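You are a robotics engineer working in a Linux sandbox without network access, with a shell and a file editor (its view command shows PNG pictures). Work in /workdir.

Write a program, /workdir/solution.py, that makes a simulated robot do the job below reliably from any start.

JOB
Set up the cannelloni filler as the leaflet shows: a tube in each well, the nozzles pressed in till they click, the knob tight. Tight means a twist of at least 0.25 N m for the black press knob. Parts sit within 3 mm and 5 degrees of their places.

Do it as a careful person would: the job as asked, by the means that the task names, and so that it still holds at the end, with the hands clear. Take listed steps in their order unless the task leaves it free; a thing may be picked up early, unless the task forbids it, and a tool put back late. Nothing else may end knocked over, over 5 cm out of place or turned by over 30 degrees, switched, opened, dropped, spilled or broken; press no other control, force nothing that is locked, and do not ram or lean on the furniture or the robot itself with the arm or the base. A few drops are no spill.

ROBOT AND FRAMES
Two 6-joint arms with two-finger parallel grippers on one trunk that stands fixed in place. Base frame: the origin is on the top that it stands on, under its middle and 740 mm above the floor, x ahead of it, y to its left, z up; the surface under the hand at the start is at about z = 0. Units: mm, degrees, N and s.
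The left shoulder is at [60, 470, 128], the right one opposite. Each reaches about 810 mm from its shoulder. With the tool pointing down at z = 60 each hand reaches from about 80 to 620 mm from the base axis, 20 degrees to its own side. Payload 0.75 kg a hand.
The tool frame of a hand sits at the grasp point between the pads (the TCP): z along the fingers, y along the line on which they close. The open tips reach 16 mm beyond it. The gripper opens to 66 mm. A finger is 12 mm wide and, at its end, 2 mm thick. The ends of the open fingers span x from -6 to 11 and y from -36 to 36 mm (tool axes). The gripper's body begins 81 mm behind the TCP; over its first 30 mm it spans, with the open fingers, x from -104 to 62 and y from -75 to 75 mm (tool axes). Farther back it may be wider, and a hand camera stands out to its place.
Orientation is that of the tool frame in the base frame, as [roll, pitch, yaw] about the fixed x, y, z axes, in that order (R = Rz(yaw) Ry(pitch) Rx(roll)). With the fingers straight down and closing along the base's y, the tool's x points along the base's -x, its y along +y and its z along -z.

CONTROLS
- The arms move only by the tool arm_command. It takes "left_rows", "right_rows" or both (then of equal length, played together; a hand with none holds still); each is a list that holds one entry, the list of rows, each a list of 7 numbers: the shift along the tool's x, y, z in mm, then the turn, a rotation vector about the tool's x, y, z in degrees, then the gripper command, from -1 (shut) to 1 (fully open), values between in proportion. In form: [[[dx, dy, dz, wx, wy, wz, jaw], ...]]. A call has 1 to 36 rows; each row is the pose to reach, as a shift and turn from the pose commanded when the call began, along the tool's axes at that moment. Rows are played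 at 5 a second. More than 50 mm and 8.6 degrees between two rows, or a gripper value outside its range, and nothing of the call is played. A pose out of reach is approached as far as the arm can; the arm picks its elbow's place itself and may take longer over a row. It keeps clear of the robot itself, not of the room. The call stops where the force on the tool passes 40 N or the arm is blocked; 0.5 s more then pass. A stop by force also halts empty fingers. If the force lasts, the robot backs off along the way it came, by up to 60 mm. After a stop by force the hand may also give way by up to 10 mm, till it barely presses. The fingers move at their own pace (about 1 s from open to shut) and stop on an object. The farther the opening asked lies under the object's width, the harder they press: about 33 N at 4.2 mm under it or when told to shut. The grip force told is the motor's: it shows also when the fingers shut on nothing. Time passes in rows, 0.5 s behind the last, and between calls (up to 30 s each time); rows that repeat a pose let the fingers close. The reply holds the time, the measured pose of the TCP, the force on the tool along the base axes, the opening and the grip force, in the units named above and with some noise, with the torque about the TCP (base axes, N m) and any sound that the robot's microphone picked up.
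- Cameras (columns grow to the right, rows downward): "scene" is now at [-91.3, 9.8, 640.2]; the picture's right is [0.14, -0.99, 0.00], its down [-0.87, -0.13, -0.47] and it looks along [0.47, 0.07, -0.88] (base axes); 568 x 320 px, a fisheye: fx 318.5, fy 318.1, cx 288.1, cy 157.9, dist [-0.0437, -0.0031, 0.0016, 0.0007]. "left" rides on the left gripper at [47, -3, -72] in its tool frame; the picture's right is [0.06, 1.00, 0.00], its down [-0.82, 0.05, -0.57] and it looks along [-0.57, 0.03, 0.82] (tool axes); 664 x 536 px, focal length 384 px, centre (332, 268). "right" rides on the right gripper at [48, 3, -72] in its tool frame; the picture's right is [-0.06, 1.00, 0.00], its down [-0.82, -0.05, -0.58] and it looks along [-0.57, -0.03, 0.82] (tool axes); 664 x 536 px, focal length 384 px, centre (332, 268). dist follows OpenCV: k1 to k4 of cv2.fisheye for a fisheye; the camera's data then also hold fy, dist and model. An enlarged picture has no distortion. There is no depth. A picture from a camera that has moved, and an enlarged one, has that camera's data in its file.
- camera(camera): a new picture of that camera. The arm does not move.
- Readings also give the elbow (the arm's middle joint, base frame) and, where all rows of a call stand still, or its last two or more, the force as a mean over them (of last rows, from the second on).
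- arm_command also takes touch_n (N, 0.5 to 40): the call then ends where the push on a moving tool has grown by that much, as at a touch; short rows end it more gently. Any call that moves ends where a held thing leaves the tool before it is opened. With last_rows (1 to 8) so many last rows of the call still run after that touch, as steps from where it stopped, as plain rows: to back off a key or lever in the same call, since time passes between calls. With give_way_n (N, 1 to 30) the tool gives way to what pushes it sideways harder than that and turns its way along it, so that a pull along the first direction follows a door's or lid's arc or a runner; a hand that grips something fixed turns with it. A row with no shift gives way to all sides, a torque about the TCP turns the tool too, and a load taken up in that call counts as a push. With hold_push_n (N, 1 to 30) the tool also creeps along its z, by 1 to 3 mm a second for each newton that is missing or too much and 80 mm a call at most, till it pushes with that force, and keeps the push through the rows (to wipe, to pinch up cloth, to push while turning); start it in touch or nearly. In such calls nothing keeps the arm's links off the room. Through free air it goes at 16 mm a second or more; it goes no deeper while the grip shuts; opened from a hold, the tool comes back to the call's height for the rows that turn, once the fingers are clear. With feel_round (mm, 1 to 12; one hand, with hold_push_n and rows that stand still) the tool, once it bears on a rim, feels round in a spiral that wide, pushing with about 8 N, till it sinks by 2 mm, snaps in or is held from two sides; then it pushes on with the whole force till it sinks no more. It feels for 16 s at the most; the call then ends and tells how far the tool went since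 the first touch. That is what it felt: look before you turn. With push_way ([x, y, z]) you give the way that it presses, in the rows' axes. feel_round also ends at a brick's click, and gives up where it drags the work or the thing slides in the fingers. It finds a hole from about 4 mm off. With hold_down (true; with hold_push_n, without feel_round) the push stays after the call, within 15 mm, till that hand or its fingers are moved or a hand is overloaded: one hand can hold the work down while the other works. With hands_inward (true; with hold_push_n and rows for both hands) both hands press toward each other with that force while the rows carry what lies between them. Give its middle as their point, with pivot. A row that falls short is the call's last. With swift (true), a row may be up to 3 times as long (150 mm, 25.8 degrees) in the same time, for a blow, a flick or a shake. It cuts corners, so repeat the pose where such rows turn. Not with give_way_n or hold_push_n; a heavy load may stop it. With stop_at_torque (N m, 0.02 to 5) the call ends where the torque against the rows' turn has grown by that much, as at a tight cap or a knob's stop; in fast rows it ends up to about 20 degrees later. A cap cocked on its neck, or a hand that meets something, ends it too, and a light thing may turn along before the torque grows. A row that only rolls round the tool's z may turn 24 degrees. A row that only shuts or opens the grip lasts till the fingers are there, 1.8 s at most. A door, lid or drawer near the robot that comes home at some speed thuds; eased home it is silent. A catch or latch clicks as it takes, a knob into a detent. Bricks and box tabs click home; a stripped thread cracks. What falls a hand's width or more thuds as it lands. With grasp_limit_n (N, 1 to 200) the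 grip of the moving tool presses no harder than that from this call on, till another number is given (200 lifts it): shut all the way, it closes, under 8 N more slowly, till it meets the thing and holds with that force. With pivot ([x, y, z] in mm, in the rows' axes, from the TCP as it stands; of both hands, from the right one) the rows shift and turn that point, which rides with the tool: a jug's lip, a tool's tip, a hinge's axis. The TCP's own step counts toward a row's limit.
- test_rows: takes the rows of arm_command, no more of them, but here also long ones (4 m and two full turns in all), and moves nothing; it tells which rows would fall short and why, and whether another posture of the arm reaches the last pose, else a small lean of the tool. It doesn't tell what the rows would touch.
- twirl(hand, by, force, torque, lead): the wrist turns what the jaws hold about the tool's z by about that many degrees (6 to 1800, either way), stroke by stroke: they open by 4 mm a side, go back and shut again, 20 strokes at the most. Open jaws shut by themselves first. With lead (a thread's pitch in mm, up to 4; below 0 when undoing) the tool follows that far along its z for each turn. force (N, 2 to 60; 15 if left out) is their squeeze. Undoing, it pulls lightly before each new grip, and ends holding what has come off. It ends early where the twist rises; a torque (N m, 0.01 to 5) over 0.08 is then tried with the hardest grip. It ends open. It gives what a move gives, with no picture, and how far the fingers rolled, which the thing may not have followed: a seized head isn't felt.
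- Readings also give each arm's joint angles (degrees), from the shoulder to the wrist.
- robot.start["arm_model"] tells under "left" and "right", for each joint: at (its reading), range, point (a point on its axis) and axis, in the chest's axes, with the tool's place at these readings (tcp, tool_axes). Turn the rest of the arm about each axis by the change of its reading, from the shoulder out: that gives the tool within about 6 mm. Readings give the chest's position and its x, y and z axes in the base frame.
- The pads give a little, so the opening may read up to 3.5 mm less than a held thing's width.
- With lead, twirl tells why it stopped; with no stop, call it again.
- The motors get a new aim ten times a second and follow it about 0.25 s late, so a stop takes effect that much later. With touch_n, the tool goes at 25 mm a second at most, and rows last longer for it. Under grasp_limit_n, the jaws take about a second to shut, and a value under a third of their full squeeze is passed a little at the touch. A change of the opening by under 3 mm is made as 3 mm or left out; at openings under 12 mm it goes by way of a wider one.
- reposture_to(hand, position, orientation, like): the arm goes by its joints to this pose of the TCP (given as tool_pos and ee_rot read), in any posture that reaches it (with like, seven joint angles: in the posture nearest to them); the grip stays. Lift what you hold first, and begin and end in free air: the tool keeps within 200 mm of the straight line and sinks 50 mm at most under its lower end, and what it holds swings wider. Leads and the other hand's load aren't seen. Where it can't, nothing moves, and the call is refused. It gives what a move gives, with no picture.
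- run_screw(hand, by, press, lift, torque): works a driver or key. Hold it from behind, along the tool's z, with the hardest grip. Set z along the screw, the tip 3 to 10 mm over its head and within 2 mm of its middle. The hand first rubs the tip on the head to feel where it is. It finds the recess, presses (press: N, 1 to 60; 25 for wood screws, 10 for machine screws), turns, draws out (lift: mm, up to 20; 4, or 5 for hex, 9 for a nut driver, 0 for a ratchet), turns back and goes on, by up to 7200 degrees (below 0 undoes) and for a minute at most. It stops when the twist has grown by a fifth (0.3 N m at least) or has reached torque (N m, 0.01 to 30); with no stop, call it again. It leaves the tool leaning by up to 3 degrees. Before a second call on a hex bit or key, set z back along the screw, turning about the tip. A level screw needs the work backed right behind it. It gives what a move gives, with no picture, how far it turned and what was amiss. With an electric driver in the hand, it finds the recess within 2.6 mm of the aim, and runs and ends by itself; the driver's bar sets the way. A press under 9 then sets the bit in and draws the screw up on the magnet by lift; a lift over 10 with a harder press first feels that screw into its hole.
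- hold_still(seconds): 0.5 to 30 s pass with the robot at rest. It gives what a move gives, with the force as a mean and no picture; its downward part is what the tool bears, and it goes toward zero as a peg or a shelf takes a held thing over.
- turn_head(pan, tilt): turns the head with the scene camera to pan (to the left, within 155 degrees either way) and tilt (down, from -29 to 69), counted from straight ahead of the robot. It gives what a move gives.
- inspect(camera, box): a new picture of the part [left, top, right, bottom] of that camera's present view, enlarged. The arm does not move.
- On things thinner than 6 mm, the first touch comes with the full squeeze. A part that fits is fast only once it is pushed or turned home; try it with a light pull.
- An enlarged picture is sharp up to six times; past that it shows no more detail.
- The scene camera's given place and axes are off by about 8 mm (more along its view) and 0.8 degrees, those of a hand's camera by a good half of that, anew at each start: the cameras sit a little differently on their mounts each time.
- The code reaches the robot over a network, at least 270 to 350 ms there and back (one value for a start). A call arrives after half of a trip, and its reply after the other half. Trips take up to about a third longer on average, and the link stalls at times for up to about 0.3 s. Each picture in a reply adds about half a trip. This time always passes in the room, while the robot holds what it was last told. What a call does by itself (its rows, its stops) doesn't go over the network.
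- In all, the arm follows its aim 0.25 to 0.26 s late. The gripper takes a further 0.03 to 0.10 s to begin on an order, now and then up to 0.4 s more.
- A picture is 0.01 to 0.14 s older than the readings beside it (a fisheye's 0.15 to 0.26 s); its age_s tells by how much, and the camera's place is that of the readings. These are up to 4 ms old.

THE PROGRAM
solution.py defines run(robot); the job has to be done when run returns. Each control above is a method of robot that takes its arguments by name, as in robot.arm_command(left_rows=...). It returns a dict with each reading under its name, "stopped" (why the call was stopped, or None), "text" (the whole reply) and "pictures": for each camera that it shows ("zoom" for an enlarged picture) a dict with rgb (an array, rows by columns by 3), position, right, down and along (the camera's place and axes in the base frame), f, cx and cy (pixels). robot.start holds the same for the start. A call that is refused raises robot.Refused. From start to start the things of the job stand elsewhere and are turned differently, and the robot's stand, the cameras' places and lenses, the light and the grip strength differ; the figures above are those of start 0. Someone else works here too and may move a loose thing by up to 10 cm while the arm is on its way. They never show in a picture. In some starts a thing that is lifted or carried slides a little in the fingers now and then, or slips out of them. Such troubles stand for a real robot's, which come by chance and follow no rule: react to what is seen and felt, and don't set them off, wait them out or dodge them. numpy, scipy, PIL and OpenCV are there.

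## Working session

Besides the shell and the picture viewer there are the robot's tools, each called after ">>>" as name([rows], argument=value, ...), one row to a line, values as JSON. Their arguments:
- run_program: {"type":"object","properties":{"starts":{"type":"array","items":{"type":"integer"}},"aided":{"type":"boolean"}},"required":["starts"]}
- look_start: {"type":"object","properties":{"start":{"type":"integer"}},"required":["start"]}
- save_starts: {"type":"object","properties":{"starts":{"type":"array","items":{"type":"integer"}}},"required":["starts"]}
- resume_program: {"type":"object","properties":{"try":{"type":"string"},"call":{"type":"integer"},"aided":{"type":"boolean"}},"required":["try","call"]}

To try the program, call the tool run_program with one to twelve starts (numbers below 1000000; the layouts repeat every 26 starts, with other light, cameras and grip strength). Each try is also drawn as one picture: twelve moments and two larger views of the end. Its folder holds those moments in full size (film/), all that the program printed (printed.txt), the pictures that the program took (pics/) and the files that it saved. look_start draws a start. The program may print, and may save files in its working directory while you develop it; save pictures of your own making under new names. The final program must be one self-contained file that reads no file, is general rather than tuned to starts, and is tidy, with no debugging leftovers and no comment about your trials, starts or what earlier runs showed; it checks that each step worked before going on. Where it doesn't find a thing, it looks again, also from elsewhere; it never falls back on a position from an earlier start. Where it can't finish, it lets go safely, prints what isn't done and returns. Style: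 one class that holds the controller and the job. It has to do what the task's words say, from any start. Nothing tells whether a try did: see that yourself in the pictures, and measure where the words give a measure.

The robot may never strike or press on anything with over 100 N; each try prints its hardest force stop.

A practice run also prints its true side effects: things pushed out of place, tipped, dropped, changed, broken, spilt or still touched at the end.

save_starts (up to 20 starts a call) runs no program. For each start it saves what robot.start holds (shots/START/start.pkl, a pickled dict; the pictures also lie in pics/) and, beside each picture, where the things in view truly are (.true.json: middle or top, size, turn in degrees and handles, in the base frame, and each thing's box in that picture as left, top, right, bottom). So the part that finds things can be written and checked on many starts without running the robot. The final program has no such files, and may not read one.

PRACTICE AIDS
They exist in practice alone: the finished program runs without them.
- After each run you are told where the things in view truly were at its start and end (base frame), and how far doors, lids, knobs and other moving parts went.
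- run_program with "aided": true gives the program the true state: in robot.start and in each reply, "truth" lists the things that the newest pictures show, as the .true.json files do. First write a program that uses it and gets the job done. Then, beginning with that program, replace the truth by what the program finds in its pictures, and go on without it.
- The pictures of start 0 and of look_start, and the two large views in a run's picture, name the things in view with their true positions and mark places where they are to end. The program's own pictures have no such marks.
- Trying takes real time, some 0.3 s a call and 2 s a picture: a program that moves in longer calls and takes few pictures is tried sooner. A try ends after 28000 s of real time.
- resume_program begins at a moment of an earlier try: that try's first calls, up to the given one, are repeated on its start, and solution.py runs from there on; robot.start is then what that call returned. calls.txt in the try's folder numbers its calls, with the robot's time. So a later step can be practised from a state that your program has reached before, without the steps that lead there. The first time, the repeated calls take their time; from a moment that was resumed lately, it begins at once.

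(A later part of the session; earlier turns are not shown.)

```bash
cd /workdir && wc -l src/*.py && cat dev/build.sh && cat src/5_job.py
```

```text
   314 src/1_geometry.py
   305 src/2_vision.py
   334 src/3_arm.py
   305 src/4_see.py
   643 src/5_job.py
  1901 total
#!/bin/bash
# build.sh final | dev [run_dir call] ; EXTRA = python appended in dev builds
cd /workdir; cat src/[1-9]_*.py > solution.py
if [ "$1" = dev ]; then cat dev/tail.py >> solution.py
  if [ -n "$2" ]; then echo "RESUME = ('$2', $3)" >> solution.py; else echo "RESUME = None" >> solution.py; fi
  echo "$EXTRA" >> solution.py
fi
python -c "import ast;ast.parse(open('/workdir/solution.py').read())" && wc -l solution.py

    # ---- Planning how to take a part and where to put it.

    def the(self, kind):
        return next(thing for thing in self.things if thing.kind == kind)

    def seats(self, kind):
        """The places of a kind of part, in the base's frame."""
        return [shift(x, y, PARTS[kind].seat) for x, y in (six(WELL_CIRCLE) if SHAPES[kind].count == 6 else [(0, 0)])]

    def slots(self, kind):
        """The thing that the kind of part is fitted to, and the free places in its frame."""
        anchor = self.the(PARTS[kind].on)
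        places = shift(z=-PARTS[anchor.kind].seat if anchor.kind in PARTS else 0) @ self.seats(kind)
        taken = [thing.pose[:2, 3] for thing in self.things if thing.kind == kind and thing.placed]
        return anchor, [place for place in places if all(norm((anchor.pose @ place)[:2, 3] - spot) > 20 for spot in taken)]

    def on_filler(self, shape, pose):
        return norm((apply(pose, shape.middle) - self.base.pose[:3, 3])[:2]) < 100 and not at_rest(shape, pose)

    def grips(self, kind, tilts, height=None):
        """Poses of the tool in the part's frame, by lean and by azimuth, and a cost for each lean."""
        part = PARTS[kind]
        sides = (1, -1) if part.aside else (1,)
        leans = [shift(0, side * part.aside, height or part.height) @ turn(Y, 180 + tilt) @ shift(*-PAD)
                 for tilt in tilts for side in sides]
        return turn(Z, AZIMUTHS) @ np.array(leans)[:, None], np.repeat(0.3 * np.arange(len(tilts)), len(sides))[:, None]

    def effort(self, arm, stages, opening, leeway):
        """A cost for going through the stages, each an array of tool poses: infinite where the arm can't."""
        q = self.solve(arm, np.array(stages))
        margin, dread = joint_margin(q - arm.offset).min(0), self.dread(arm, stages[0])
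        room = np.where((margin > -leeway) & (dread < 2.2), 30.0, -np.inf)
        for stage in q:
            free = room > 2 - leeway
            if free.any():
                room[free] = np.minimum(room[free], self.clearance(arm, stage[free], opening)[0])
        cost = 10 / room.clip(2, 12) + 6 / (margin.clip(0) + 3) + (2 - room).clip(0) + (-margin).clip(0) + 3 * dread
        cost += 0.25 * (28 - q[0, ..., 2]).clip(0)  # nearly stretched, the arm overshoots
        return np.where(room > 2 - leeway, cost, np.inf)

    def dread(self, arm, tools):
        """About how many setbacks the arm has had with its tool in such a pose."""
        count = np.zeros(tools.shape[:-2])
        for snag in [pose for which, pose in self.snags if which is arm]:
            alike = np.exp(((tools[..., :3, :3] * snag[:3, :3]).sum((-1, -2)) - 3) / 0.2)
            count += alike * (norm(tools[..., :2, 3] - snag[:2, 3], axis=-1) < 40)
        return count

    def pick_effort(self, arm, kind, tools, leeway=0.0):
        part = PARTS[kind]
        stages = [tools @ shift(z=-back) for back in (0, STANDOFF / 2, STANDOFF)] + [shift(z=25) @ tools]
        cost = self.effort(arm, stages, part.width + part.slack, leeway) + 6 * abs(tools[..., Z, Y])
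        fine = np.isfinite(cost)
        cost[fine] += np.where(self.catches(part, tools[fine]), np.inf, 0)
        return cost

    def catches(self, part, tools):
        """For each pose of the tool: whether the fingers, in closing on the part, would catch a piece of the filler."""
        ways = np.arange(part.width / 2 + 1.5, (part.width + part.slack) / 2, 2)
        points = apply(tools, [(PAD[X], side * way, z) for way in ways for side in (-1, 1) for z in (14, 0, -20)])
        gaps = [distance(thing.shape, apply(inverse(thing.pose), points.reshape(-1, 3))) for thing in self.things if thing.placed]
        return np.reshape(gaps, (len(gaps), *points.shape[:2])).min((0, 2), initial=1) < 0

    def place_effort(self, arm, kind, tools, leeway=0.0):
        part = PARTS[kind]
        heights = np.linspace(0, self.hover(kind), 2 + int(self.hover(kind) / 35))
        stages = [shift(z=height) @ tools for height in heights] + [tools @ shift(z=-28)]
        return self.effort(arm, stages, part.width + 9, leeway)

    def hover(self, kind):
        """How high over its seat a part is held for the last look."""
        return (ROD_TOP + 10 if kind == 'barrel' else PARTS[kind].entry + 14) - PARTS[kind].seat

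    def stances(self, kind, pose):
        """The poses that a part may be taken to have: some can go in with either end up."""
        return [pose, overturned(SHAPES[kind], pose)] if SHAPES[kind].reversible and tilt_of(pose) > 45 else [pose]

    def placements(self, kind):
        """For each arm and free place: the cost of each grip for putting the part there. Awkward places come first."""
        anchor, slots = self.slots(kind)
        grips, penalty = self.grips(kind, PARTS[kind].tilts)
        period = 6 if kind == 'disc' else 1
        options = []
        for slot in slots:
            costs = [self.place_effort(arm, kind, anchor.pose @ slot @ grips) + penalty for arm in self.arms]
            costs = [np.tile(cost.reshape(len(cost), -1, period).min(1), len(AZIMUTHS) // period) for cost in costs]
            ease = sum(np.isfinite(cost).any(1).sum() for cost in costs)
            options += [Record(arm=arm, slot=slot, cost=cost + 0.5 * ease) for arm, cost in zip(self.arms, costs)]
        return options

    def direct_plans(self, kind, pose, placements):
        """The ways to take a part at the pose straight to a place, each the best of its sort."""
        grips = self.grips(kind, PARTS[kind].tilts)[0]
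        plans = []
        for stance in self.stances(kind, pose):
            for arm in self.arms:
                wanted = [option for option in placements if option.arm is arm and np.isfinite(option.cost).any()]
                picks = self.pick_effort(arm, kind, stance @ grips) if wanted else None
                for option in wanted:
                    cost = picks + option.cost
                    best = np.unravel_index(cost.argmin(), cost.shape)
                    if np.isfinite(cost[best]):
                        plans.append(Record(cost=cost[best], arm=arm, stance=stance, grip=grips[best], leeway=0.0, slot=option.slot))
        return plans

    def free_spots(self, kind, thing):
        """Poses in which the part could be laid on the table, the roomiest within both arms' reach first."""
        shape = SHAPES[kind]
        spots = grid([110, 480, -390, 400], 30) + [0, 0, 5]
        others = [(other.shape, other.pose) for other in self.things if other is not thing] + self.robot_parts([])
        room = np.min([distance(other, apply(inverse(pose), spots)) for other, pose in others], 0) - norm(shape.skin[:, :2], axis=1).max()
        merit = room.clip(None, 70) - 0.15 * np.max([norm(spots - shoulder(hand), axis=1) for hand in SIDE], 0)
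        chosen = []
        for i in np.argsort(-merit):
            if room[i] > 25 and all(norm(spots[i] - spots[j]) > 55 for j in chosen):
                chosen.append(i)
        rest = shape.rests[0]
        if tilt_of(thing.pose) > 125:  # upside down, it first has to come onto its side
            rest = (100, -apply(resting(shape, (100, 0)), shape.skin)[:, Z].min())
        return [shift(*spots[i, :2]) @ resting(shape, rest, yaw) for i in chosen[:14] for yaw in range(0, 360, 45 if rest[0] else 360)]

    def relay_picks(self, thing, leeway=0.0):
        """The best grips for moving a part, for each arm and stance that has one. With leeway, any grip is tried."""
        kind = thing.kind
        grips, penalty = self.grips(kind, RELAY_TILTS if tilt_of(thing.pose) > 45 else PARTS[kind].tilts + (20, 0))
        if leeway:
            top = thing.shape.skin[:, Z].max()
            grips, penalty = np.vstack([self.grips(kind, ALL_TILTS, height)[0] for height in (None, top - 11, top / 2 + 1)]), 0
        picks = []
        for arm in self.arms:
            for stance in self.stances(kind, thing.pose):
                cost = self.pick_effort(arm, kind, stance @ grips, leeway) + penalty / 3
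                rows = np.isfinite(cost).any(1)
                picks += [Record(arm=arm, stance=stance, grips=grips[rows], cost=cost[rows], leeway=leeway)] * bool(rows.any())
        return picks

    def relay_plan(self, thing, picks, placements):
        """A way to lay the part where, and so that, it can then be taken straight to a place."""
        kind, home = thing.kind, thing.pose
        plans = []
        for spot in self.free_spots(kind, thing) if picks else []:
            thing.pose = spot
            onward = 0.0
            if at_rest(thing.shape, spot):
                onward = min((plan.cost for plan in self.direct_plans(kind, spot, placements)), default=np.inf)
            for pick in picks if np.isfinite(onward) else []:
                cost = pick.cost + self.pick_effort(pick.arm, kind, spot @ pick.grips).min(1, keepdims=True) + onward
                best = np.unravel_index(cost.argmin(), cost.shape)
                if np.isfinite(cost[best]):
                    plans.append(Record(cost=cost[best], arm=pick.arm, stance=pick.stance, grip=pick.grips[best],
                                        leeway=pick.leeway, thing=thing, slot=None, spot=spot))
            if len(plans) >= 6:
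                break
        thing.pose = home
        return cheapest(plans)

    def early_plan(self, kind):
        """A way to move a later part out of a corner that the growing filler would close."""
        present, plans = self.things, []
        for later in STEPS[STEPS.index(kind) + 1:]:
            built = [Record(kind=earlier, shape=SHAPES[earlier], pose=self.base.pose @ seat, placed=True)
                     for earlier in STEPS[:STEPS.index(later)] for seat in self.seats(earlier)]
            for thing in self.loose(later):
                near = norm(thing.pose[:2, 3] - self.base.pose[:2, 3]) < 190 + thing.shape.radius
                picks = self.relay_picks(thing) if near else []
                if picks:
                    self.things = built + present
                    now, then = (min((pick.cost.min() for pick in some), default=np.inf) for some in (picks, self.relay_picks(thing)))
                    if then > now + 2.5:
                        plans.append(self.relay_plan(thing, picks, self.placements(later)))
                    self.things = present
        return cheapest(plans)

    def plan(self, kind):
        """The best way to get on with a kind of part: straight to a place, else by way of the table, else with less room."""
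        placements, loose = self.placements(kind), self.loose(kind)
        loose = [thing for thing in loose if self.on_filler(thing.shape, thing.pose)] or loose
        plan = cheapest(Record(thing=thing, **vars(plan)) for thing in loose for plan in self.direct_plans(kind, thing.pose, placements))
        for leeway in (0, 0.5, 2.5, 5):
            plan = plan or cheapest(self.relay_plan(thing, self.relay_picks(thing, leeway), placements) for thing in loose)
        return plan

    # ---- Taking a part.

    def look_round(self, arm, thing):
        """Measures a part and its neighbours from close by."""
        view = self.hand_view(arm)
        middle = apply(thing.pose, thing.shape.middle)
        fit = self.refit(view, thing, 5)
        if thing.kind == 'knob' or thing.kind == 'nozzle' and abs(tilt_of(thing.pose) - 90) > 45:
            thing.pose = overturned(thing.shape, thing.pose)  # from afar it looks the same with either end up
            fit = max(fit, self.refit(view, thing, 5),
                      key=lambda fit: fit.merit + 150 * (thing.kind == 'knob' and hub_agrees(view, fit.pose)))
        if fit.share < 0.62 or fit.count < 35:
            self.disbelieve(thing)
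            self.discover([view], [thing.kind], area_round(middle, 120))
            raise RuntimeError('the %s is not where it was' % thing.kind)
        thing.pose = fit.pose
        for other in [other for kind in STEPS for other in self.loose(kind) if other is not thing]:
            if norm(other.pose[:3, 3] - middle) < 160 + other.shape.radius and self.shown(view, other) > 0.7:
                fit = self.refit(view, other, 4)
                if fit.share > 0.75 and fit.count > 40:
                    other.pose = fit.pose

    def pick(self, plan):
        """Takes up a part, and tells whether the plan still holds."""
        arm, thing, part = plan.arm, plan.thing, PARTS[plan.thing.kind]
        self.snags.append((arm, plan.stance @ plan.grip))  # stays if the arm doesn't get there
        self.travel(arm, self.solve(arm, plan.stance @ plan.grip @ shift(z=-STANDOFF)), part.width + part.slack)
        self.snags.pop()
        believed = thing.pose
        self.look_round(arm, thing)
        stance = thing.pose @ inverse(believed) @ plan.stance
        if tilt_of(stance) < 45 and thing.kind != 'disc':
            stance = stance @ turn(Z, -untwist(inverse(plan.stance) @ stance)[5])
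        spins = np.array([0, -4, 4, -8, 8, -14, 14, -20, 20] if thing.kind != 'disc' else [0, -3, 3])
        grips = turn(Z, spins) @ plan.grip
        cost = self.pick_effort(arm, thing.kind, stance @ grips, plan.leeway + 1.5) + 0.03 * abs(spins)
        if not np.isfinite(cost.min()):
            return False
        grip = grips[cost.argmin()]
        tool = stance @ grip
        self.trim(arm)
        if norm(apply(inverse(tool) @ self.tool(arm), PAD)[:2] - PAD[:2]) > 25:
            self.cross(arm, self.solve(arm, tool @ shift(z=-STANDOFF)))
        self.glide(arm, tool @ shift(z=-26))
        self.trim(arm)
        self.glide(arm, tool, 8.0)
        if norm(apply(self.tool(arm), PAD) - apply(tool, PAD)) > 7:
            raise RuntimeError('something is in the way of the fingers')
        self.settle(arm, PAD, apply(tool, PAD), *((0.9, 1.3) if arm.goal[2] > 56 else (1.4, 1.7)))
        self.set_jaws(arm, 0.0, grasp_limit_n=part.force)
        if not self.holds(arm, thing) or self.width(arm) > part.width + 2.5:
            if not at_rest(thing.shape, thing.pose):
                self.back_off(arm)
                self.disbelieve(thing)
            raise RuntimeError('the fingers missed the %s' % thing.kind)
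        arm.held, arm.grip = thing, inverse(stance) @ self.tool(arm)
        arm.grip = arm.grip @ shift(y=apply(inverse(arm.grip), apply(grip, PAD))[Y])
        self.lift(arm)
        self.measure_grip(arm, self.hand_view(arm))
        if norm(apply(arm.grip - grip, PAD)) < 9 or not at_rest(thing.shape, stance):
< truncated lines 259-346 >
...ace_effort(arm, arm.held.kind, frame @ places @ arm.grip, 5.0)
        if not np.isfinite(cost.min()):
            raise RuntimeError('the %s cannot be put in as it is held' % arm.held.kind)
        return places[cost.argmin()]

    def lower(self, arm, seat):
        """Lowers the held part to its seat, with a halt just past each edge that may catch it. Tells whether it got there."""
        kind, part = arm.held.kind, PARTS[arm.held.kind]
        foot, depth = inverse(arm.grip)[:3, 3], part.entry - part.seat
        halts = [(depth - 8, 4.5)] + [(ROD_STEP - part.seat - 11, 7)] * (kind in ('sleeve', 'disc'))
        last = halts[-1][0]
        halts += [(height, 10) for height in np.linspace(last, -1.5, 2 + int((last + 8) / 45))[1:]]
        for k, (height, lag) in enumerate(halts):
            limit = seat[Z, 3] + height + lag
            if kind == 'piston':  # it slides the last bit by itself: pressed onto the disc, it may rock and turn that
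                height = max(height, 2.5)
            if k == 0 or depth < 20:
                self.nudge(arm, foot, seat[:3, 3] + [0, 0, height])
            else:
                self.glide(arm, shift(z=height) @ seat @ arm.grip, 6.0)
            if kind == 'barrel' and k == 0 or part.entry == ROD_TOP and apply(self.tool(arm), foot)[Z] > limit:
                self.wiggle(arm, foot)
            if apply(self.tool(arm), foot)[Z] > limit:
                return False
        return True

    def is_down(self, arm, seat):
        self.measure_grip(arm, self.hand_view(arm))
        return arm.held.pose[Z, 3] - seat[Z, 3] < (9 if arm.held.kind == 'piston' else 4.5)

    def press(self, arm, seat, true_seat):
        """Pushes the held nozzle home till it clicks, leaves it over its tube (the disc turns with it) and tells whether it holds."""
        if not self.lower(arm, seat):
            return False
        foot, rest, aside = inverse(arm.grip)[:3, 3], arm.order, 0.0
        round_ = np.cross([0, 0, 1], seat[:3, 3] - self.base.pose[:3, 3]) / WELL_CIRCLE
        for force in (7, 12, 16, 20, 23, 26, 29, 31, 33, 35):
            if arm.held.placed or norm(self.reply[arm.hand + '_ft_force']) > 32:
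                break
            aside = np.clip(aside + 1.2 * round_ @ (true_seat[:3, 3] - apply(self.tool(arm), foot)), -7, 7)
            self.push(arm, foot, aside * round_ - [0, 0, force], rest)
        self.push(arm, foot, np.zeros(3), rest)
        if not arm.held.placed:
            return False
        for _ in range(4):
            self.trim(arm)
            place = apply(self.tool(arm), foot)
            error = round_ @ (true_seat[:3, 3] - place)
            if abs(error) < 0.9 or not arm.held.placed:
                break
            self.nudge(arm, foot, place + error * round_)
        return arm.held.placed

    def square(self, arm):
        """Turns the disc by the held, seated barrel till its nozzles stand over the wells."""
        for _ in range(5):
            disc = self.measure_disc(self.hand_view(arm), rim=False)
            if abs(self.skew(disc)) < 1.1:
                break
            self.trim(arm)
            self.glide(arm, disc @ turn(Z, -self.skew(disc)) @ shift(z=-1) @ inverse(disc) @ self.tool(arm), 3.0)

    def let_go(self, arm):
        thing = arm.held
        thing.pose, arm.held = self.tool(arm) @ inverse(arm.grip), None
        self.set_jaws(arm, PARTS[thing.kind].width + 9)
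        self.glide(arm, self.tool(arm, arm.goal) @ shift(z=-STANDOFF), 10.0)

    def check(self, arm, thing, seat, anchor, slot):
        """Looks whether a part that was let go sits in its place. The barrel has to be seen whole for that."""
        limits, square = [4.5, 4, 4], True
        if thing.kind == 'barrel':
            options = self.viewpoints(arm, apply(seat, thing.shape.middle), (190, 220, 250), 20)
            self.travel(arm, options[norm(options - arm.goal, axis=1).argmin()], FULL_OPENING)
        view = self.hand_view(arm)
        if thing.kind == 'barrel':
            disc = self.measure_disc(view, rim=False)
            seat, limits, square = disc @ slot, [3, 2.6, 3], abs(self.skew(disc)) < 2.5
        fit = locate(self.without(view, thing), thing.shape, seat, seat, [1.5, 1.5, 2.5, 1, 1, 2], blur=1.2)
        if fit.share < 0.7:
            wider = locate(self.without(view, thing), thing.shape, seat, seat, [5, 5, 8, 8, 8, 5], blur=2.0, tries=8000)
            fit = wider if wider.share > fit.share + 0.12 else fit
        errors = np.array([norm(fit.change[:2]), abs(fit.change[Z]), norm(fit.change[3:5])])
        thing.pose = fit.pose
        if thing.kind != 'nozzle':
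            thing.placed = bool(fit.share > 0.48 and (errors < limits).all() and square)
        if not thing.placed:
            if fit.share < 0.6:
                self.forget(thing)
            raise RuntimeError('the %s is not in its place' % thing.kind)
        if thing.kind == 'nozzle':
            self.measure_anchor(view, anchor)
        thing.pose = anchor.pose @ slot @ turn(Z, fit.change[5])

    def lay(self, arm, spots):
        """Sets the held part down on the table, at the handiest of the spots."""
        thing = arm.held
        places = (np.array(spots)[:, None] @ turn(Z, AZIMUTHS)).reshape(-1, 4, 4)
        cost = self.pick_effort(arm, thing.kind, places @ arm.grip, 4.0)
        if not np.isfinite(cost.min()):
            raise RuntimeError('the %s cannot be set down as it is held' % thing.kind)
        spot = places[cost.argmin()]
        self.travel(arm, self.solve(arm, shift(z=25) @ spot @ arm.grip))
        self.measure_grip(arm, self.hand_view(arm))
        middle, target = apply(inverse(arm.grip), thing.shape.middle), apply(spot, thing.shape.middle)
        self.trim(arm)
        self.glide(arm, shift(z=7) @ spot @ arm.grip, 8.0)
        self.trim(arm)
        self.nudge(arm, middle, target - [0, 0, 1])
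        self.let_go(arm)
        thing.pose = shift(*(apply(thing.pose, thing.shape.middle) - target)[:2]) @ spot
        if not at_rest(thing.shape, spot):
            self.forget(thing)
            self.search()

    # ---- Tightening the knob.

    def over_knob(self, arm, knob, rise=0.0, wound=-STROKE / 2):
        """The tool's pose round the knob or above it, with the wrist so wound, as nearly along the rod as a bent elbow allows."""
        point = apply(knob.pose, [0, 0, PARTS['knob'].height + rise])
        x, y, _ = point - shoulder(arm.hand)
        leans = turn(Z, np.degrees(np.arctan2(y, x))) @ turn(Y, 180 - np.arange(0, 6 + rise / 3, 0.25))
        q = self.solve(arm, shift(*point) @ leans @ shift(*-AXLE))
        q[:, 5] = arm.offset[5] + SIDE[arm.hand] * wound
        return self.tool(arm, q[np.argmax(joint_margin(q - arm.offset).clip(None, 6))])

    def roll(self, arm, angle, step, **options):
        """Turns the tool about its axis, clockwise as seen from behind, by about step degrees a row."""
        change = SIDE[arm.hand] * angle * np.eye(6)[5]
        arm.goal = arm.goal + change
        self.send(arm, arm.order + np.linspace(0, 1, 2 + int(abs(angle) / step))[1:, None] * change, **options)

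    def measure_knob(self, arm, knob):
        view = self.without(self.hand_view(arm), knob, self.base)
        for spread, tries in ((1.2, 600), (6, 4000)):
            fits = [locate(view, knob.shape, knob.pose @ turn(Z, spin), knob.pose, [spread, spread, 1.5, 0.4, 0.4, 5], 1.2, tries)
                    for spin in (0, 15, 30)]
            fit = max(fits, key=lambda fit: fit.merit)
            if fit.share > 0.6:
                break
        if fit.share < 0.45:
            raise RuntimeError('the knob is not to be seen on the rod')
        knob.pose = shift(*fit.pose[:3, 3]) @ turn(Z, untwist(fit.pose)[5])

    def torque(self, arm):
        return self.reply[arm.hand + '_wrist_torque'][Z]

    def wound(self, arm):
        """How far the wrist is turned clockwise from its middle."""
        return SIDE[arm.hand] * self.reading(arm)[5]

    def snug(self, arm):
        """Turns the knob on in small steps while it resists, and tells whether it came tight."""
        self.set_jaws(arm, 0.0, grasp_limit_n=200)
        easy = 0
        while easy < 4 and self.wound(arm) < 160:
            self.roll(arm, 3.5, 2)
            if self.torque(arm) > KNOB_TWIST:
                return True
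            easy = easy + 1 if self.torque(arm) < 0.14 else 0
        self.set_jaws(arm, 0.0, grasp_limit_n=KNOB_SQUEEZE)
        return False

    def stroke(self, arm):
        """Grips the knob, turns it through the wrist's range and lets go. Tells whether it came tight."""
        self.set_jaws(arm, 0.0, grasp_limit_n=KNOB_SQUEEZE)
        if not self.holds(arm, self.the('knob')):
            raise RuntimeError('the fingers missed the knob')
        self.nudge(arm, AXLE, apply(self.tool(arm, arm.goal), AXLE) - [0, 0, 1])
        tight = False
        for _ in range(8):
            if tight or self.wound(arm) > STROKE / 2 - 8:
                break
            self.roll(arm, min(STROKE / 2 - self.wound(arm), STROKE / 2), 7, stop_at_torque=0.14)
            tight = bool(self.reply['stopped'] or self.torque(arm) > 0.18) and self.snug(arm)
        self.relax(arm)
        self.set_jaws(arm, PARTS['knob'].width + PARTS['knob'].slack)
        return tight

    def tighten(self):
        """Runs the knob down the rod, stroke by stroke, till it is tight on the piston."""
        knob, part = self.the('knob'), PARTS['knob']
        arm = min(self.arms, key=lambda arm: norm(shoulder(arm.hand) - knob.pose[:3, 3]))
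        self.travel(arm, self.solve(arm, self.over_knob(arm, knob) @ shift(x=-30, z=-15)), part.width + part.slack)
        for _ in range(14):
            self.measure_knob(arm, knob)
            tool = self.over_knob(arm, knob)
            error = apply(tool, AXLE) - apply(self.tool(arm), AXLE)
            if norm(error[:2]) > 1.8 or abs(error[Z]) > 3.5 or tilt_of(inverse(tool) @ self.tool(arm)) > 1.5:
                self.glide(arm, tool, 8.0)
                self.settle(arm, AXLE, apply(tool, AXLE), 1.5, 4.0)
            self.relax(arm)
            tight = self.stroke(arm)
            if tight:
                break
            for angle in [-STROKE / 4 - self.wound(arm) / 2] * 2:
                self.roll(arm, angle, 20)
        self.measure_knob(arm, knob)
        self.glide(arm, self.over_knob(arm, knob, STANDOFF, self.wound(arm)), 8.0)
        self.tight = tight and knob.pose[Z, 3] < KNOB_DOWN + 3
        if not self.tight:
            raise RuntimeError('the knob does not come down tight')

    # ---- The steps.

    def remaining(self, kind):
        return SHAPES[kind].count - sum(thing.kind == kind and thing.placed for thing in self.things)

    def advance(self, kind):
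        """Brings one part to its place, or to where it can be taken better."""
        if not self.loose(kind):
            self.search()
        if not self.loose(kind):
            self.vain_searches += 1
            raise RuntimeError('no %s is to be found' % kind)
        plan = self.early_plan(kind) or self.plan(kind)
        if not plan:
            self.snags = []
            for thing in self.loose(kind) if kind in self.lost else []:
                self.disbelieve(thing)
            raise RuntimeError('no way to take a %s' % kind)
        if self.pick(plan):
            if plan.slot is None:
                self.lay(plan.arm, [plan.spot])
            else:
                self.put(plan.arm, plan.slot)

    def back_off(self, arm):
        """Relieves an arm and draws it out of a tight spot. A nozzle that has clicked stays where it is."""
        if arm.held and arm.held.placed:
            nozzle, arm.held = arm.held, None
            nozzle.pose = min(self.base.pose @ self.seats('nozzle'), key=lambda seat: norm((seat - nozzle.pose)[:2, 3]))
        if arm.held and not self.holds(arm, arm.held):
            arm.held.pose = self.tool(arm) @ inverse(arm.grip)
            self.forget(arm.held)
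            arm.held = None
        arm.goal, arm.bias = self.joints(arm), np.zeros(6)
        if arm.held:
            self.lift(arm)
        elif self.clearance(arm, arm.goal[None], self.width(arm))[0][0] < 15:
            if self.width(arm) > 2 and arm.opening < self.width(arm) + 4:
                self.set_jaws(arm, min(self.width(arm) + 9, FULL_OPENING))
            self.glide(arm, self.tool(arm) @ shift(z=-STANDOFF), 10.0)

    def empty_hand(self, arm):
        self.back_off(arm)
        if arm.held:
            self.lay(arm, self.free_spots(arm.held.kind, arm.held))

    def set_down(self, arm):
        """Lowers the held part onto whatever lies under it, and lets go."""
        for _ in range(30):
            target = shift(z=-10) @ self.tool(arm, arm.goal)
            self.glide(arm, target, 4.0)
            if self.tool(arm)[Z, 3] > target[Z, 3] + 6:
                break
        self.let_go(arm)

    def recover(self):
        """Empties the hands after a setback and looks over the table again."""
        self.snags += [(arm, self.tool(arm)) for arm in self.arms if not self.parked(arm)]
        for arm in self.arms:
            self.empty_hand(arm)
        if self.ready:
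            self.search()

    def to_do(self):
        """The steps that aren't done yet, in their order."""
        return ['preparing'] * (not self.ready) + [kind for kind in STEPS if self.remaining(kind)] + ['tightening'] * (not self.tight)

    def attempt(self, action, *arguments):
        """Tells whether an action went through without a setback."""
        try:
            action(*arguments)
        except (RuntimeError, self.robot.Refused) as setback:
            print('Setback: %s.' % setback)
            return False
        return True

    def take(self, step):
        if step == 'preparing':
            self.prepare()
        elif step == 'tightening':
            self.tighten()
        else:
            self.advance(step)

    def finish(self):
        """Leaves both hands open, empty and clear of the work."""
        for arm in self.arms:
            if arm.held and not self.attempt(self.empty_hand, arm):
                self.attempt(self.set_down, arm)
            for _ in range(2):
                if self.attempt(self.park, arm):
                    break
                self.attempt(self.back_off, arm)

    def work(self):
        tries, setbacks, upset = Counter(), Counter(), False
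        while self.to_do():
            step = self.to_do()[0]
            if setbacks[step] > 9 or tries[step] > 40 or self.vain_searches > 3:
                break
            upset = not ((not upset or self.attempt(self.recover)) and self.attempt(self.take, step))
            tries[step] += 1
            setbacks[step] += upset
        self.finish()
        left = ['%d %s' % (self.remaining(step), step) if step in STEPS else step for step in self.to_do()]
        print('Not done: %s.' % ', '.join(left) if left else 'The filler is set up.')


def run(robot):
    Filler(robot).work()
```

```bash
cd /workdir && sed -n 228,330p src/5_job.py
```

```text
        self.trim(arm)
        self.glide(arm, tool, 8.0)
        if norm(apply(self.tool(arm), PAD) - apply(tool, PAD)) > 7:
            raise RuntimeError('something is in the way of the fingers')
        self.settle(arm, PAD, apply(tool, PAD), *((0.9, 1.3) if arm.goal[2] > 56 else (1.4, 1.7)))
        self.set_jaws(arm, 0.0, grasp_limit_n=part.force)
        if not self.holds(arm, thing) or self.width(arm) > part.width + 2.5:
            if not at_rest(thing.shape, thing.pose):
                self.back_off(arm)
                self.disbelieve(thing)
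            raise RuntimeError('the fingers missed the %s' % thing.kind)
        arm.held, arm.grip = thing, inverse(stance) @ self.tool(arm)
        arm.grip = arm.grip @ shift(y=apply(inverse(arm.grip), apply(grip, PAD))[Y])
        self.lift(arm)
        self.measure_grip(arm, self.hand_view(arm))
        if norm(apply(arm.grip - grip, PAD)) < 9 or not at_rest(thing.shape, stance):
            return True
        self.glide(arm, stance @ arm.grip, 5.0)  # it has slid to the fingers' ends, and is put back to be taken anew
        self.let_go(arm)
        thing.pose = stance
        return False

    def lift(self, arm):
        """Raises the held part straight up, off the table or out of the filler."""
        thing, height = arm.held, 25.0
        pose = self.tool(arm) @ inverse(arm.grip)
        if self.on_filler(thing.shape, pose):
            height = max(PARTS[thing.kind].seat + self.hover(thing.kind) - apply(pose, thing.shape.skin)[:, Z].min(), 3)
        self.glide(arm, shift(z=height) @ self.tool(arm, arm.goal), 8.0)

    # ---- Putting a part down.

    def measure_grip(self, arm, view):
        """Finds how the held part sits in the fingers. A wall between the flat pads may slide, but hardly turns."""
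        thing, tool = arm.held, self.tool(arm)
        view, pads, wall = self.without(view, thing), tool @ shift(*PAD), bool(PARTS[thing.kind].aside)
        play = [9, 0.4, 9, 0.5, 0.5, 1] if wall else np.inf
        fit = refine(view, thing.shape, thing.pose, pads, [1.2, 0.5, 1.2, 0.5, 0.6, 0.5], reaches=(5, 4, 3, 3, 2, 2))
        for sigma, blur, tries in (([2.5, 0.7, 2.5, 1.5, 4, 1.5], 1.2, 2500), ([7, 1, 9, 4, 12, 4], 2.0, 8000)):
            if fit.share < 0.75:
                wider = locate(view, thing.shape, thing.pose, pads, np.minimum(sigma, play), blur, tries)
                fit = max(fit, wider, key=lambda fit: fit.merit if wall else fit.share)
        if fit.share > 0.5:
            thing.pose, arm.grip = fit.pose, inverse(fit.pose) @ tool

    def measure_anchor(self, view, anchor):
        """The pose of a part of the filler as this arm in this posture sees it."""
        if anchor.kind == 'disc':
            return self.measure_disc(view)
        view = self.without(view, anchor)
        if anchor is self.base:
            fit = refine(view, anchor.shape, anchor.pose, anchor.pose, [0.8, 0.8, 0.6, 0.15, 0.15, 0.2])
        else:
            fit = locate(view, anchor.shape, anchor.pose, anchor.pose, [1.2, 1.2, 0.8, 0.15, 0.15, 3], blur=1.5, tries=1200)
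        return fit.pose if fit.share > 0.6 and fit.count > 40 else anchor.pose

    def measure_disc(self, view, rim=True):
        """As measure_anchor. The disc has play on its rod, so its turn is taken up for good."""
        disc, nozzles = self.the('disc'), [thing for thing in self.things if thing.kind == 'nozzle' and thing.placed]
        holes = apply(disc.pose, np.c_[six(WELL_CIRCLE), np.zeros(6)])
        shape = nozzle_disc([norm(holes - nozzle.pose[:3, 3], axis=1).argmin() for nozzle in nozzles], rim)
        fit = locate(self.without(view, disc, *nozzles), shape, disc.pose, disc.pose, [1.2, 1.2, 1, 0.2, 0.2, 3], blur=1.5, tries=1200)
        if fit.share < 0.6 or fit.count < 40:
            return disc.pose
        disc.pose = disc.pose @ turn(Z, fit.change[5])
        return fit.pose

    def skew(self, disc):
        """By how much a pose of the disc is turned from where its holes lie over the wells."""
        return (untwist(inverse(self.base.pose) @ disc)[5] + 30) % 60 - 30

    def put(self, arm, slot):
        """Fits the held part into its place."""
        thing = arm.held
        kind, part = thing.kind, PARTS[thing.kind]
        anchor, hover = self.slots(kind)[0], self.hover(kind)
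        spins = turn(Z, np.arange(0, 360, 60 if kind == 'disc' else 5.0))
        slot = self.best_spin(arm, anchor.pose, slot @ spins)
        self.travel(arm, self.solve(arm, shift(z=hover) @ anchor.pose @ slot @ arm.grip, 17))
        for attempt in range(6):
            view = self.hand_view(arm)
            self.measure_grip(arm, view)
            seen = self.measure_anchor(view, anchor)
            seat = shift(*apply(turn(Z, 100 * attempt), [0.5 * attempt * (attempt > 1), 0, 0])) @ seen @ slot
            gate = shift(z=part.entry - part.seat + 5) @ seat
            self.trim(arm)
            self.glide(arm, gate @ arm.grip, 10.0)
            self.settle(arm, inverse(arm.grip)[:3, 3], gate[:3, 3], 0.7, 2.8)
            if kind == 'nozzle':
                done = self.press(arm, seat, seen @ turn(Z, -self.skew(seen)) @ slot)
            else:
                done = self.lower(arm, seat) and self.is_down(arm, seat)
            if done:
                break
            self.glide(arm, shift(z=hover) @ seat @ arm.grip, 10.0)
        else:
            raise RuntimeError('the %s does not go in' % kind)
        if kind == 'barrel':
            self.square(arm)
        self.let_go(arm)
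        self.check(arm, thing, seen @ slot, anchor, slot)

    def best_spin(self, arm, frame, places):
```

```bash
cd /workdir && cat src/3_arm.py
```

```text
# ---- The job.

STEPS = ('tube', 'sleeve', 'disc', 'nozzle', 'barrel', 'piston', 'knob')
FIXTURES = ('base', 'leaflet', 'block')
LARGE_FIRST = ('disc', 'piston', 'barrel', 'tube', 'sleeve', 'nozzle', 'knob')

# height, aside: where the pads hold the part. width: its width there. slack: how much wider the
# fingers open for it. tilts: leans of the hand from the part's axis, the best first. force: of the grip.
# on: the part that its place is measured from. seat: the height of its foot in that place (the knob's:
# where its thread begins). entry: the height at which it meets what guides it there.
PARTS = {
    'tube': Record(height=76, aside=0, width=28, slack=16, tilts=(30, 22, 38, 45, 12, 55, -50), force=7,
                   on='base', seat=14, entry=WELL_TOP),
    'sleeve': Record(height=87, aside=0, width=28, slack=16, tilts=(45, 50, 40, 56), force=15,
                     on='base', seat=14, entry=ROD_TOP),
    'disc': Record(height=21, aside=0, width=32, slack=18, tilts=(30, 24, 35, 18, 42, -25, -35), force=200,
                   on='base', seat=110, entry=ROD_TOP),
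    'nozzle': Record(height=39, aside=0, width=24, slack=14, tilts=(33, 39, 45, 52, -52), force=200,
                     on='disc', seat=90, entry=118),
    'barrel': Record(height=42, aside=69, width=4.2, slack=22, tilts=(10, 0, 20, -10, 30), force=200,
                     on='disc', seat=118, entry=125),
    'piston': Record(height=31, aside=0, width=30, slack=18, tilts=(25, 18, 32, 10, 40, -20, -30), force=200,
                     on='base', seat=140, entry=ROD_TOP),
    'knob': Record(height=12, aside=0, width=40, slack=16, tilts=(18, 10, 26, 0, -15), force=200,
                   on='piston', seat=187, entry=ROD_TOP),
}
RELAY_TILTS = (77, 62, -77, -62, 90, -90, 45, 30, 15, 0, -15, 110, 130)
ALL_TILTS = tuple(range(-153, 160, 9))
AZIMUTHS = np.arange(0, 360, 10.0)

# The joints give by SAG (degrees per N m, and at no load) and stick within FRICTION of their aim.
SAG = np.array([[0, 0.16, 0, 0.84, 0, 0], [0, 0, 0.45, 0, 0, 0]])
FRICTION = np.array([[0, 0.07, 0, 0, 0, 0], [0.12, 0.24, 0.33, 0.18, 0.26, 0.2]])
COMPLIANCE = np.array([0.25, 0.27, 0.27, 0.7, 0.3, 4.0])  # degrees per N m of a push
PARKED = np.array([9.0, -5.0, 82.0, 0.0, 103.0, 9.0])
STANDOFF = 45.0
STROKE = 300.0  # of the wrist, in turning the knob
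KNOB_DOWN = 180.0  # the height of the knob's foot on the piston
KNOB_SQUEEZE = 12  # N while the knob runs freely, so that the fingers slip where it stops
KNOB_TWIST = 0.48  # N m as read, which leaves 0.25 N m well exceeded after the wrist's friction


def cheapest(plans):
    return min(filter(None, plans), key=lambda plan: plan.cost, default=None)


class Filler:
    """The controller of both arms, and the job that they do."""

    def __init__(self, robot):
        self.robot, self.reply = robot, robot.start
        self.arms = [Record(hand=hand, offset=np.zeros(6), stand=np.zeros(3), mount=CAMERA_MOUNT[hand], bias=np.zeros(6),
                            way=np.zeros(6), order=None, goal=None, known=False, opening=FULL_OPENING, held=None, grip=None)
                     for hand in SIDE]
        self.things = []
        self.base = self.first_base = None
        self.table = np.array([-60.0, 700.0, -700.0, 700.0])
        self.head_tilt, self.head_error = 62, np.eye(4)
        self.evidence = []
        self.lost = {}  # by kind, where a part was last known to be
        self.hunches = []  # where a missing part may have shown
        self.mirages = []  # where a part seemed to be and wasn't
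        self.snags = []  # poses in which an arm had a setback
        self.vain_searches = 0
        self.ready = self.tight = False
        for arm in self.arms:
            self.guess_order(arm)

    # ---- Where an arm is.

    def reading(self, arm):
        """The joint angles that the motors tell."""
        pose = shift(*self.reply[arm.hand + '_tool_pos'])
        pose[:3, :3] = Rotation.from_euler('xyz', self.reply[arm.hand + '_ee_rot'], degrees=True).as_matrix()
        return backward(arm.hand, pose)

    def joints(self, arm):
        return self.reading(arm) + arm.offset

    def tool(self, arm, q=None):
        return shift(*arm.stand) @ forward(arm.hand, self.joints(arm) if q is None else q)

    def solve(self, arm, tool, least=0.0):
        return backward(arm.hand, shift(*-arm.stand) @ tool, least)

    def width(self, arm):
        return self.reply[arm.hand + '_grip_width']

    # ---- Moving an arm.

    def order_for(self, arm, q, way):
        """The joint angles to ask for, so that soft, sticky joints that come that way end at q."""
        load = gravity_load(arm.hand, q)
        return q - arm.offset - SAG[0] * load - SAG[1] + way * (FRICTION[0] * abs(load) + FRICTION[1])

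    def guess_order(self, arm):
        """Takes up the commanded pose from the readings, when it isn't known."""
        arm.goal, arm.way, arm.bias, arm.known = self.joints(arm), np.zeros(6), np.zeros(6), False
        arm.order = self.order_for(arm, arm.goal, arm.way)

    def restate_order(self, arm):
        """Makes the commanded pose known again, with the elbow bent the usual way."""
        pose = forward(arm.hand, arm.order)
        angles = Rotation.from_matrix(pose[:3, :3]).as_euler('xyz', degrees=True)
        self.reply = self.robot.reposture_to(hand=arm.hand, position=pose[:3, 3].tolist(), orientation=angles.tolist(),
                                             like=np.insert(arm.order, 2, 0).tolist())
        arm.known = True

    def trim(self, arm):
        """Counts the next moves from where the arm has come to rest, not from where it was sent."""
        arm.goal = self.joints(arm)
        arm.bias = arm.order - self.order_for(arm, arm.goal, arm.way)

    def relax(self, arm):
        """Sets the order in the middle of the joints' friction, so that jolts leave the arm where it is."""
        arm.goal, arm.way, arm.bias = self.joints(arm), np.zeros(6), np.zeros(6)
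        self.send(arm, np.linspace(arm.order, self.order_for(arm, arm.goal, arm.way), 3)[1:])

    def send(self, arm, orders, **options):
        """Plays joint orders as rows. A stop that wasn't asked for, or a lost part, is a setback."""
        jaw = 2 * arm.opening / FULL_OPENING - 1
        orders = np.vstack([arm.order, orders])
        poses = forward(arm.hand, orders)
        steps = untwist(inverse(poses[:-1]) @ poses[1:])
        most = np.where(np.diff(orders[:, :5], axis=0).any(1), 8, 22)
        pieces = 1 + np.maximum(norm(steps[:, :3], axis=1) / 47, norm(steps[:, 3:], axis=1) / most).astype(int)
        orders = np.vstack([np.linspace(a, b, n + 1)[1:] for a, b, n in zip(orders, orders[1:], pieces)])
        for part in np.array_split(orders, 1 + (len(orders) - 1) // 36):
            steps = untwist(inverse(forward(arm.hand, arm.order)) @ forward(arm.hand, part)).round(4)
            rows = [step + [jaw] for step in steps.tolist()]
            self.reply = self.robot.arm_command(**{arm.hand + '_rows': [rows]}, **options)
            arm.order = part[-1]
            self.listen(arm)
            if self.reply['stopped']:
                for each in self.arms:  # a stop resets the commanded poses of both
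                    self.guess_order(each)
                if 'torque grew' in self.reply['stopped']:
                    return
                raise RuntimeError('the %s arm was stopped: %s' % (arm.hand, self.reply['stopped']))
            if 'out of reach' in self.reply['text']:
                self.guess_order(arm)
                raise RuntimeError('the %s arm does not reach so far' % arm.hand)
            if self.reply[arm.hand + '_joint angles'][3] < STRAIGHT - 2:
                self.restate_order(arm)
            if arm.held and not self.holds(arm, arm.held):
                raise RuntimeError('the %s slipped out' % arm.held.kind)

    def listen(self, arm):
        """The nozzle at the fingers counts as fitted from when it snaps in till it pops out."""
        nozzles, pad = [thing for thing in self.things if thing.kind == 'nozzle'], apply(self.tool(arm), PAD)
        for sound in (self.reply.get('heard') or '').replace(',', ' ').split():
            if sound in ('snap', 'pop') and nozzles:
                nozzle = min(nozzles, key=lambda thing: 0 if thing is arm.held else norm(thing.pose[:3, 3] - pad))
                nozzle.placed = sound == 'snap'

    def holds(self, arm, thing):
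        width = PARTS[thing.kind].width
        return min(0.5 * width, width - 3.6) < self.width(arm) < width + 4

    def follow(self, arm, waypoints, pace, **options):
        """Goes through joint waypoints at about pace mm a row, starting and ending gently."""
        dense = through(np.vstack([arm.goal, waypoints]), 24 if len(np.atleast_2d(waypoints)) < 6 else 3)
        poses = forward(arm.hand, dense)
        steps = untwist(inverse(poses[:-1]) @ poses[1:])
        effort = np.max([norm(steps[:, :3], axis=1), 6 * norm(steps[:, 3:], axis=1), 4 * abs(np.diff(dense, axis=0)).max(1)], 0)
        effort *= np.interp(dense[1:, 2], [24, 36], [max(pace / 14, 1), 1])
        effort = np.r_[0, np.cumsum(effort + 1e-9)]
        count = int(np.ceil(effort[-1] / pace)) + 2
        speeds = np.minimum(np.minimum(np.arange(1, count + 1) / 1.5, np.arange(count, 0, -1) / 2.5), 1)
        marks = np.cumsum(speeds) / speeds.sum() * effort[-1]
        path = np.stack([np.interp(marks, effort, joint) for joint in dense.T], -1)
        path = np.vstack([path] + [path[-1]] * (5 if path[-1, 2] < 45 else 0))  # nearly stretched, the arm settles slowly
        ways = []
        for q in path:
            arm.way = np.where(abs(q - arm.goal) > 1e-3, np.sign(q - arm.goal), arm.way)
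            arm.goal = q
            ways.append(arm.way)
        self.send(arm, self.order_for(arm, path, np.array(ways)) + arm.bias, **options)

    def glide(self, arm, tool, pace=12.0, **options):
        """Moves the tool in a straight line."""
        start = self.tool(arm, arm.goal)
        path = self.solve(arm, start @ twist(np.linspace(0, 1, 9)[1:, None] * untwist(inverse(start) @ tool)), 17)
        self.follow(arm, np.clip(path - arm.offset, *(JOINT_RANGE + [-3, 3]).T) + arm.offset, pace, **options)

    def slopes(self, arm, point, q):
        """A point of the tool frame, and how many mm a degree of each joint moves it."""
        places = apply(self.tool(arm, q + 0.01 * np.eye(7, 6, -1)), point)
        return places[0], (places[1:] - places[0]) / 0.01

    def nudge(self, arm, point, target, pace=4.0, **options):
        """Brings a point of the tool frame to the target with the wrist left still: it moves in jumps."""
        q = arm.goal.copy()
        for _ in range(3):
            place, slopes = self.slopes(arm, point, q)
            q[:3] += np.linalg.solve(slopes[:3].T, target - place).clip(-6, 6)
            q[2] = max(q[2], 16 + arm.offset[2])
        self.follow(arm, np.where(abs(q - arm.goal) > [0.02, 0.06, 0.03, 1, 1, 1], q, arm.goal), pace, **options)

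    def wiggle(self, arm, point, size=3.5):
        """Takes a point of the tool frame to and fro on the level. It doesn't circle, which would turn the parts below."""
        phases = np.radians(np.arange(0, 361, 10))[:, None]
        path = np.tile(arm.goal, (len(phases), 1))
        path[:, :3] += size * np.sin([2, 3] * phases) @ inverse(self.slopes(arm, point, arm.goal)[1][:3])[:2]
        path[:, 2] = path[:, 2].clip(16 + arm.offset[2])
        self.follow(arm, path, 2.5)

    def push(self, arm, point, force, rest):
        """Adds to the joint order of rest what makes a blocked point of the tool frame push with that force."""
        torque = np.degrees(self.slopes(arm, point, arm.goal)[1]) @ force / 1000
        self.send(arm, np.linspace(arm.order, rest + COMPLIANCE * torque, 5)[1:])

    def settle(self, arm, point, target, across, along):
        """Nudges a point of the tool frame until it is within about so many mm of the target, sideways and in height."""
        for step in range(8):
            if self.reply[arm.hand + '_ft_force'][Z] > 11:  # it bears on something
                self.relax(arm)
                break
            self.trim(arm)
            error = target - apply(self.tool(arm), point)
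            if norm(error[:2]) < across * 1.1 ** step and abs(error[Z]) < along + 0.15 * step:
                break
            self.nudge(arm, point, target - [0, 0, error[Z] * (abs(error[Z]) < along / 2)])

    def set_jaws(self, arm, opening, **options):
        arm.opening = opening
        self.send(arm, np.tile(arm.order, (3, 1)), **options)

    # ---- Keeping clear of things.

    def robot_parts(self, arms):
        """The (shape, pose) pairs of the robot's stand and of the given arms, which are parked."""
        parts = [(HEAD_POLE, np.eye(4))] + [(ARM_BASE, shift(*shoulder(hand)[:2])) for hand in SIDE]
        for arm in arms:
            parts += zip(ARM_LINKS, links(arm.hand, PARKED + arm.offset))
        return parts

    def clearance(self, arm, q, opening, loaded=False):
        """For each set of joint angles: the least gap of the arm (and its load) to all else, and the hand's lowest point."""
        upper, fore, _, tool = (shift(*arm.stand) @ link for link in links(arm.hand, q))
        balls = hand_balls(opening)
        count = len(balls)
        if loaded:
            skin = apply(inverse(arm.grip), arm.held.shape.skin)
            balls = np.vstack([balls, np.c_[skin, np.zeros(len(skin))]])
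        points = np.concatenate([apply(tool, balls[:, :3]), apply(fore, [(0, 0, z) for z in range(60, 300, 40)])], 1)
        radii = np.r_[balls[:, 3], np.full(6, LINK_RADIUS)]
        heights = points[..., Z] - radii
        walls = np.minimum(self.table[1] - points[..., X], np.minimum(points[..., Y] - self.table[2], self.table[3] + 60 - points[..., Y]))
        elbow_room = apply(upper, ELBOW)[:, Y] - LINK_RADIUS - self.table[2]
        gap = np.c_[heights, walls - radii, elbow_room].min(1).clip(None, 30)
        obstacles = [(thing.shape, thing.pose) for thing in self.things if thing is not arm.held]
        obstacles.append((SHOULDER_ZONE, shift(*shoulder(arm.hand)[:2])))
        low, high = points.min(1) - 60, points.max(1) + 60
        for shape, pose in obstacles + self.robot_parts([other for other in self.arms if other is not arm]):
            skin = apply(pose, shape.skin)
            near = np.flatnonzero((gap > -5) & (low < skin.max(0)).all(1) & (high > skin.min(0)).all(1))
            outside = np.maximum(skin.min(0) - points[near], points[near] - skin.max(0)).max(2) - radii
            which, ball = np.nonzero(outside < gap[near, None])
            if len(which):
                np.minimum.at(gap, near[which], distance(shape, apply(inverse(pose), points[near[which], ball])) - radii[ball])
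        return gap, heights[:, :count].min(1)

    def raised(self, arm, q, height):
        if not height:
            return q
        q = self.solve(arm, shift(z=height) @ self.tool(arm, q), 38)
        return np.clip(q - arm.offset, *JOINT_RANGE.T) + arm.offset

    def detours(self, arm, start, end):
        """Lists of joint waypoints between two postures: the plain ones first, then ever more roundabout ones."""
        dice = np.random.default_rng(0)

        def stray(q, spread):
            return self.raised(arm, q + spread * dice.normal(size=6) * [12, 8, 12, 15, 15, 25], spread * dice.uniform(40, 200))
        lifts = sorted(((a, b) for a in (0, 35, 80, 140, 220) for b in (0, 35, 80, 140, 220)), key=sum)
        plain = [[self.raised(arm, start, a), self.raised(arm, end, b)] for a, b in lifts]
        yield from plain
        for a, b in plain * 3:
            yield [a, stray((a + b) / 2, 1), b]
            yield [a, stray((a + b) / 2, 1), stray(end, 0.4)]
            yield [stray(start, 0.4), stray((a + b) / 2, 1), b]

    def route(self, arm, end, opening):
        """Joint waypoints to the end that keep well clear of all things and above the loose ones."""
        start = arm.goal
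        loose = [apply(thing.pose, thing.shape.skin)[:, Z].max() for thing in self.things
                 if thing.kind in PARTS and not thing.placed and thing is not arm.held]
        floor = max(loose + [45]) + 20
        end_gaps, end_heights = self.clearance(arm, np.array([start, end]), opening, bool(arm.held))
        best = (-np.inf, None)
        for vias in self.detours(arm, start, end):
            waypoints = np.array([start, *vias, end])
            path = through(waypoints, 16)
            gaps, heights = self.clearance(arm, path, opening, bool(arm.held))
            along = np.r_[0, np.cumsum(4 * norm(np.diff(path, axis=0), axis=1))]
            from_ends = np.array([along, along[-1] - along])
            wanted = np.minimum((end_gaps[:, None] - 2 + 0.12 * from_ends).min(0), 22)
            above = np.minimum((end_heights[:, None] - 4 + 0.4 * from_ends).min(0), floor)
            spare = min((gaps - wanted).min(), 0.3 * (heights - above).min())
            if gaps.min() > min(end_gaps.min() - 2.5, 5) and spare > best[0]:
                best = (spare, waypoints[1:])
            if best[0] >= 0:
                break
        if best[1] is None:
            raise RuntimeError('no free way for the %s arm' % arm.hand)
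        return best[1]

    def travel(self, arm, end, opening=None):
        """Takes an arm to the joint angles by a free way, after parking the other one."""
        for other in self.arms:
            if other is not arm:
                self.park(other)
        self.cross(arm, end, opening)

    def cross(self, arm, end, opening=None):
        arm.goal, arm.bias = self.joints(arm), np.zeros(6)
        if arm.goal[2] > 100 and abs(arm.order - self.order_for(arm, arm.goal, arm.way))[:3].max() > 1.3:
            self.guess_order(arm)  # close to itself, the robot may leave out a move without a word
        waypoints = self.route(arm, end, self.width(arm) if arm.held else max(arm.opening, opening or 0))
        arm.opening = opening or arm.opening
        self.follow(arm, waypoints, 40.0)
        if not arm.known:
            self.restate_order(arm)

    def parked(self, arm):
        return abs(self.reading(arm) - PARKED).max() < 3

    def park(self, arm):
        if not (self.parked(arm) and arm.known):
            self.cross(arm, PARKED + arm.offset)
            self.restate_order(arm)
```

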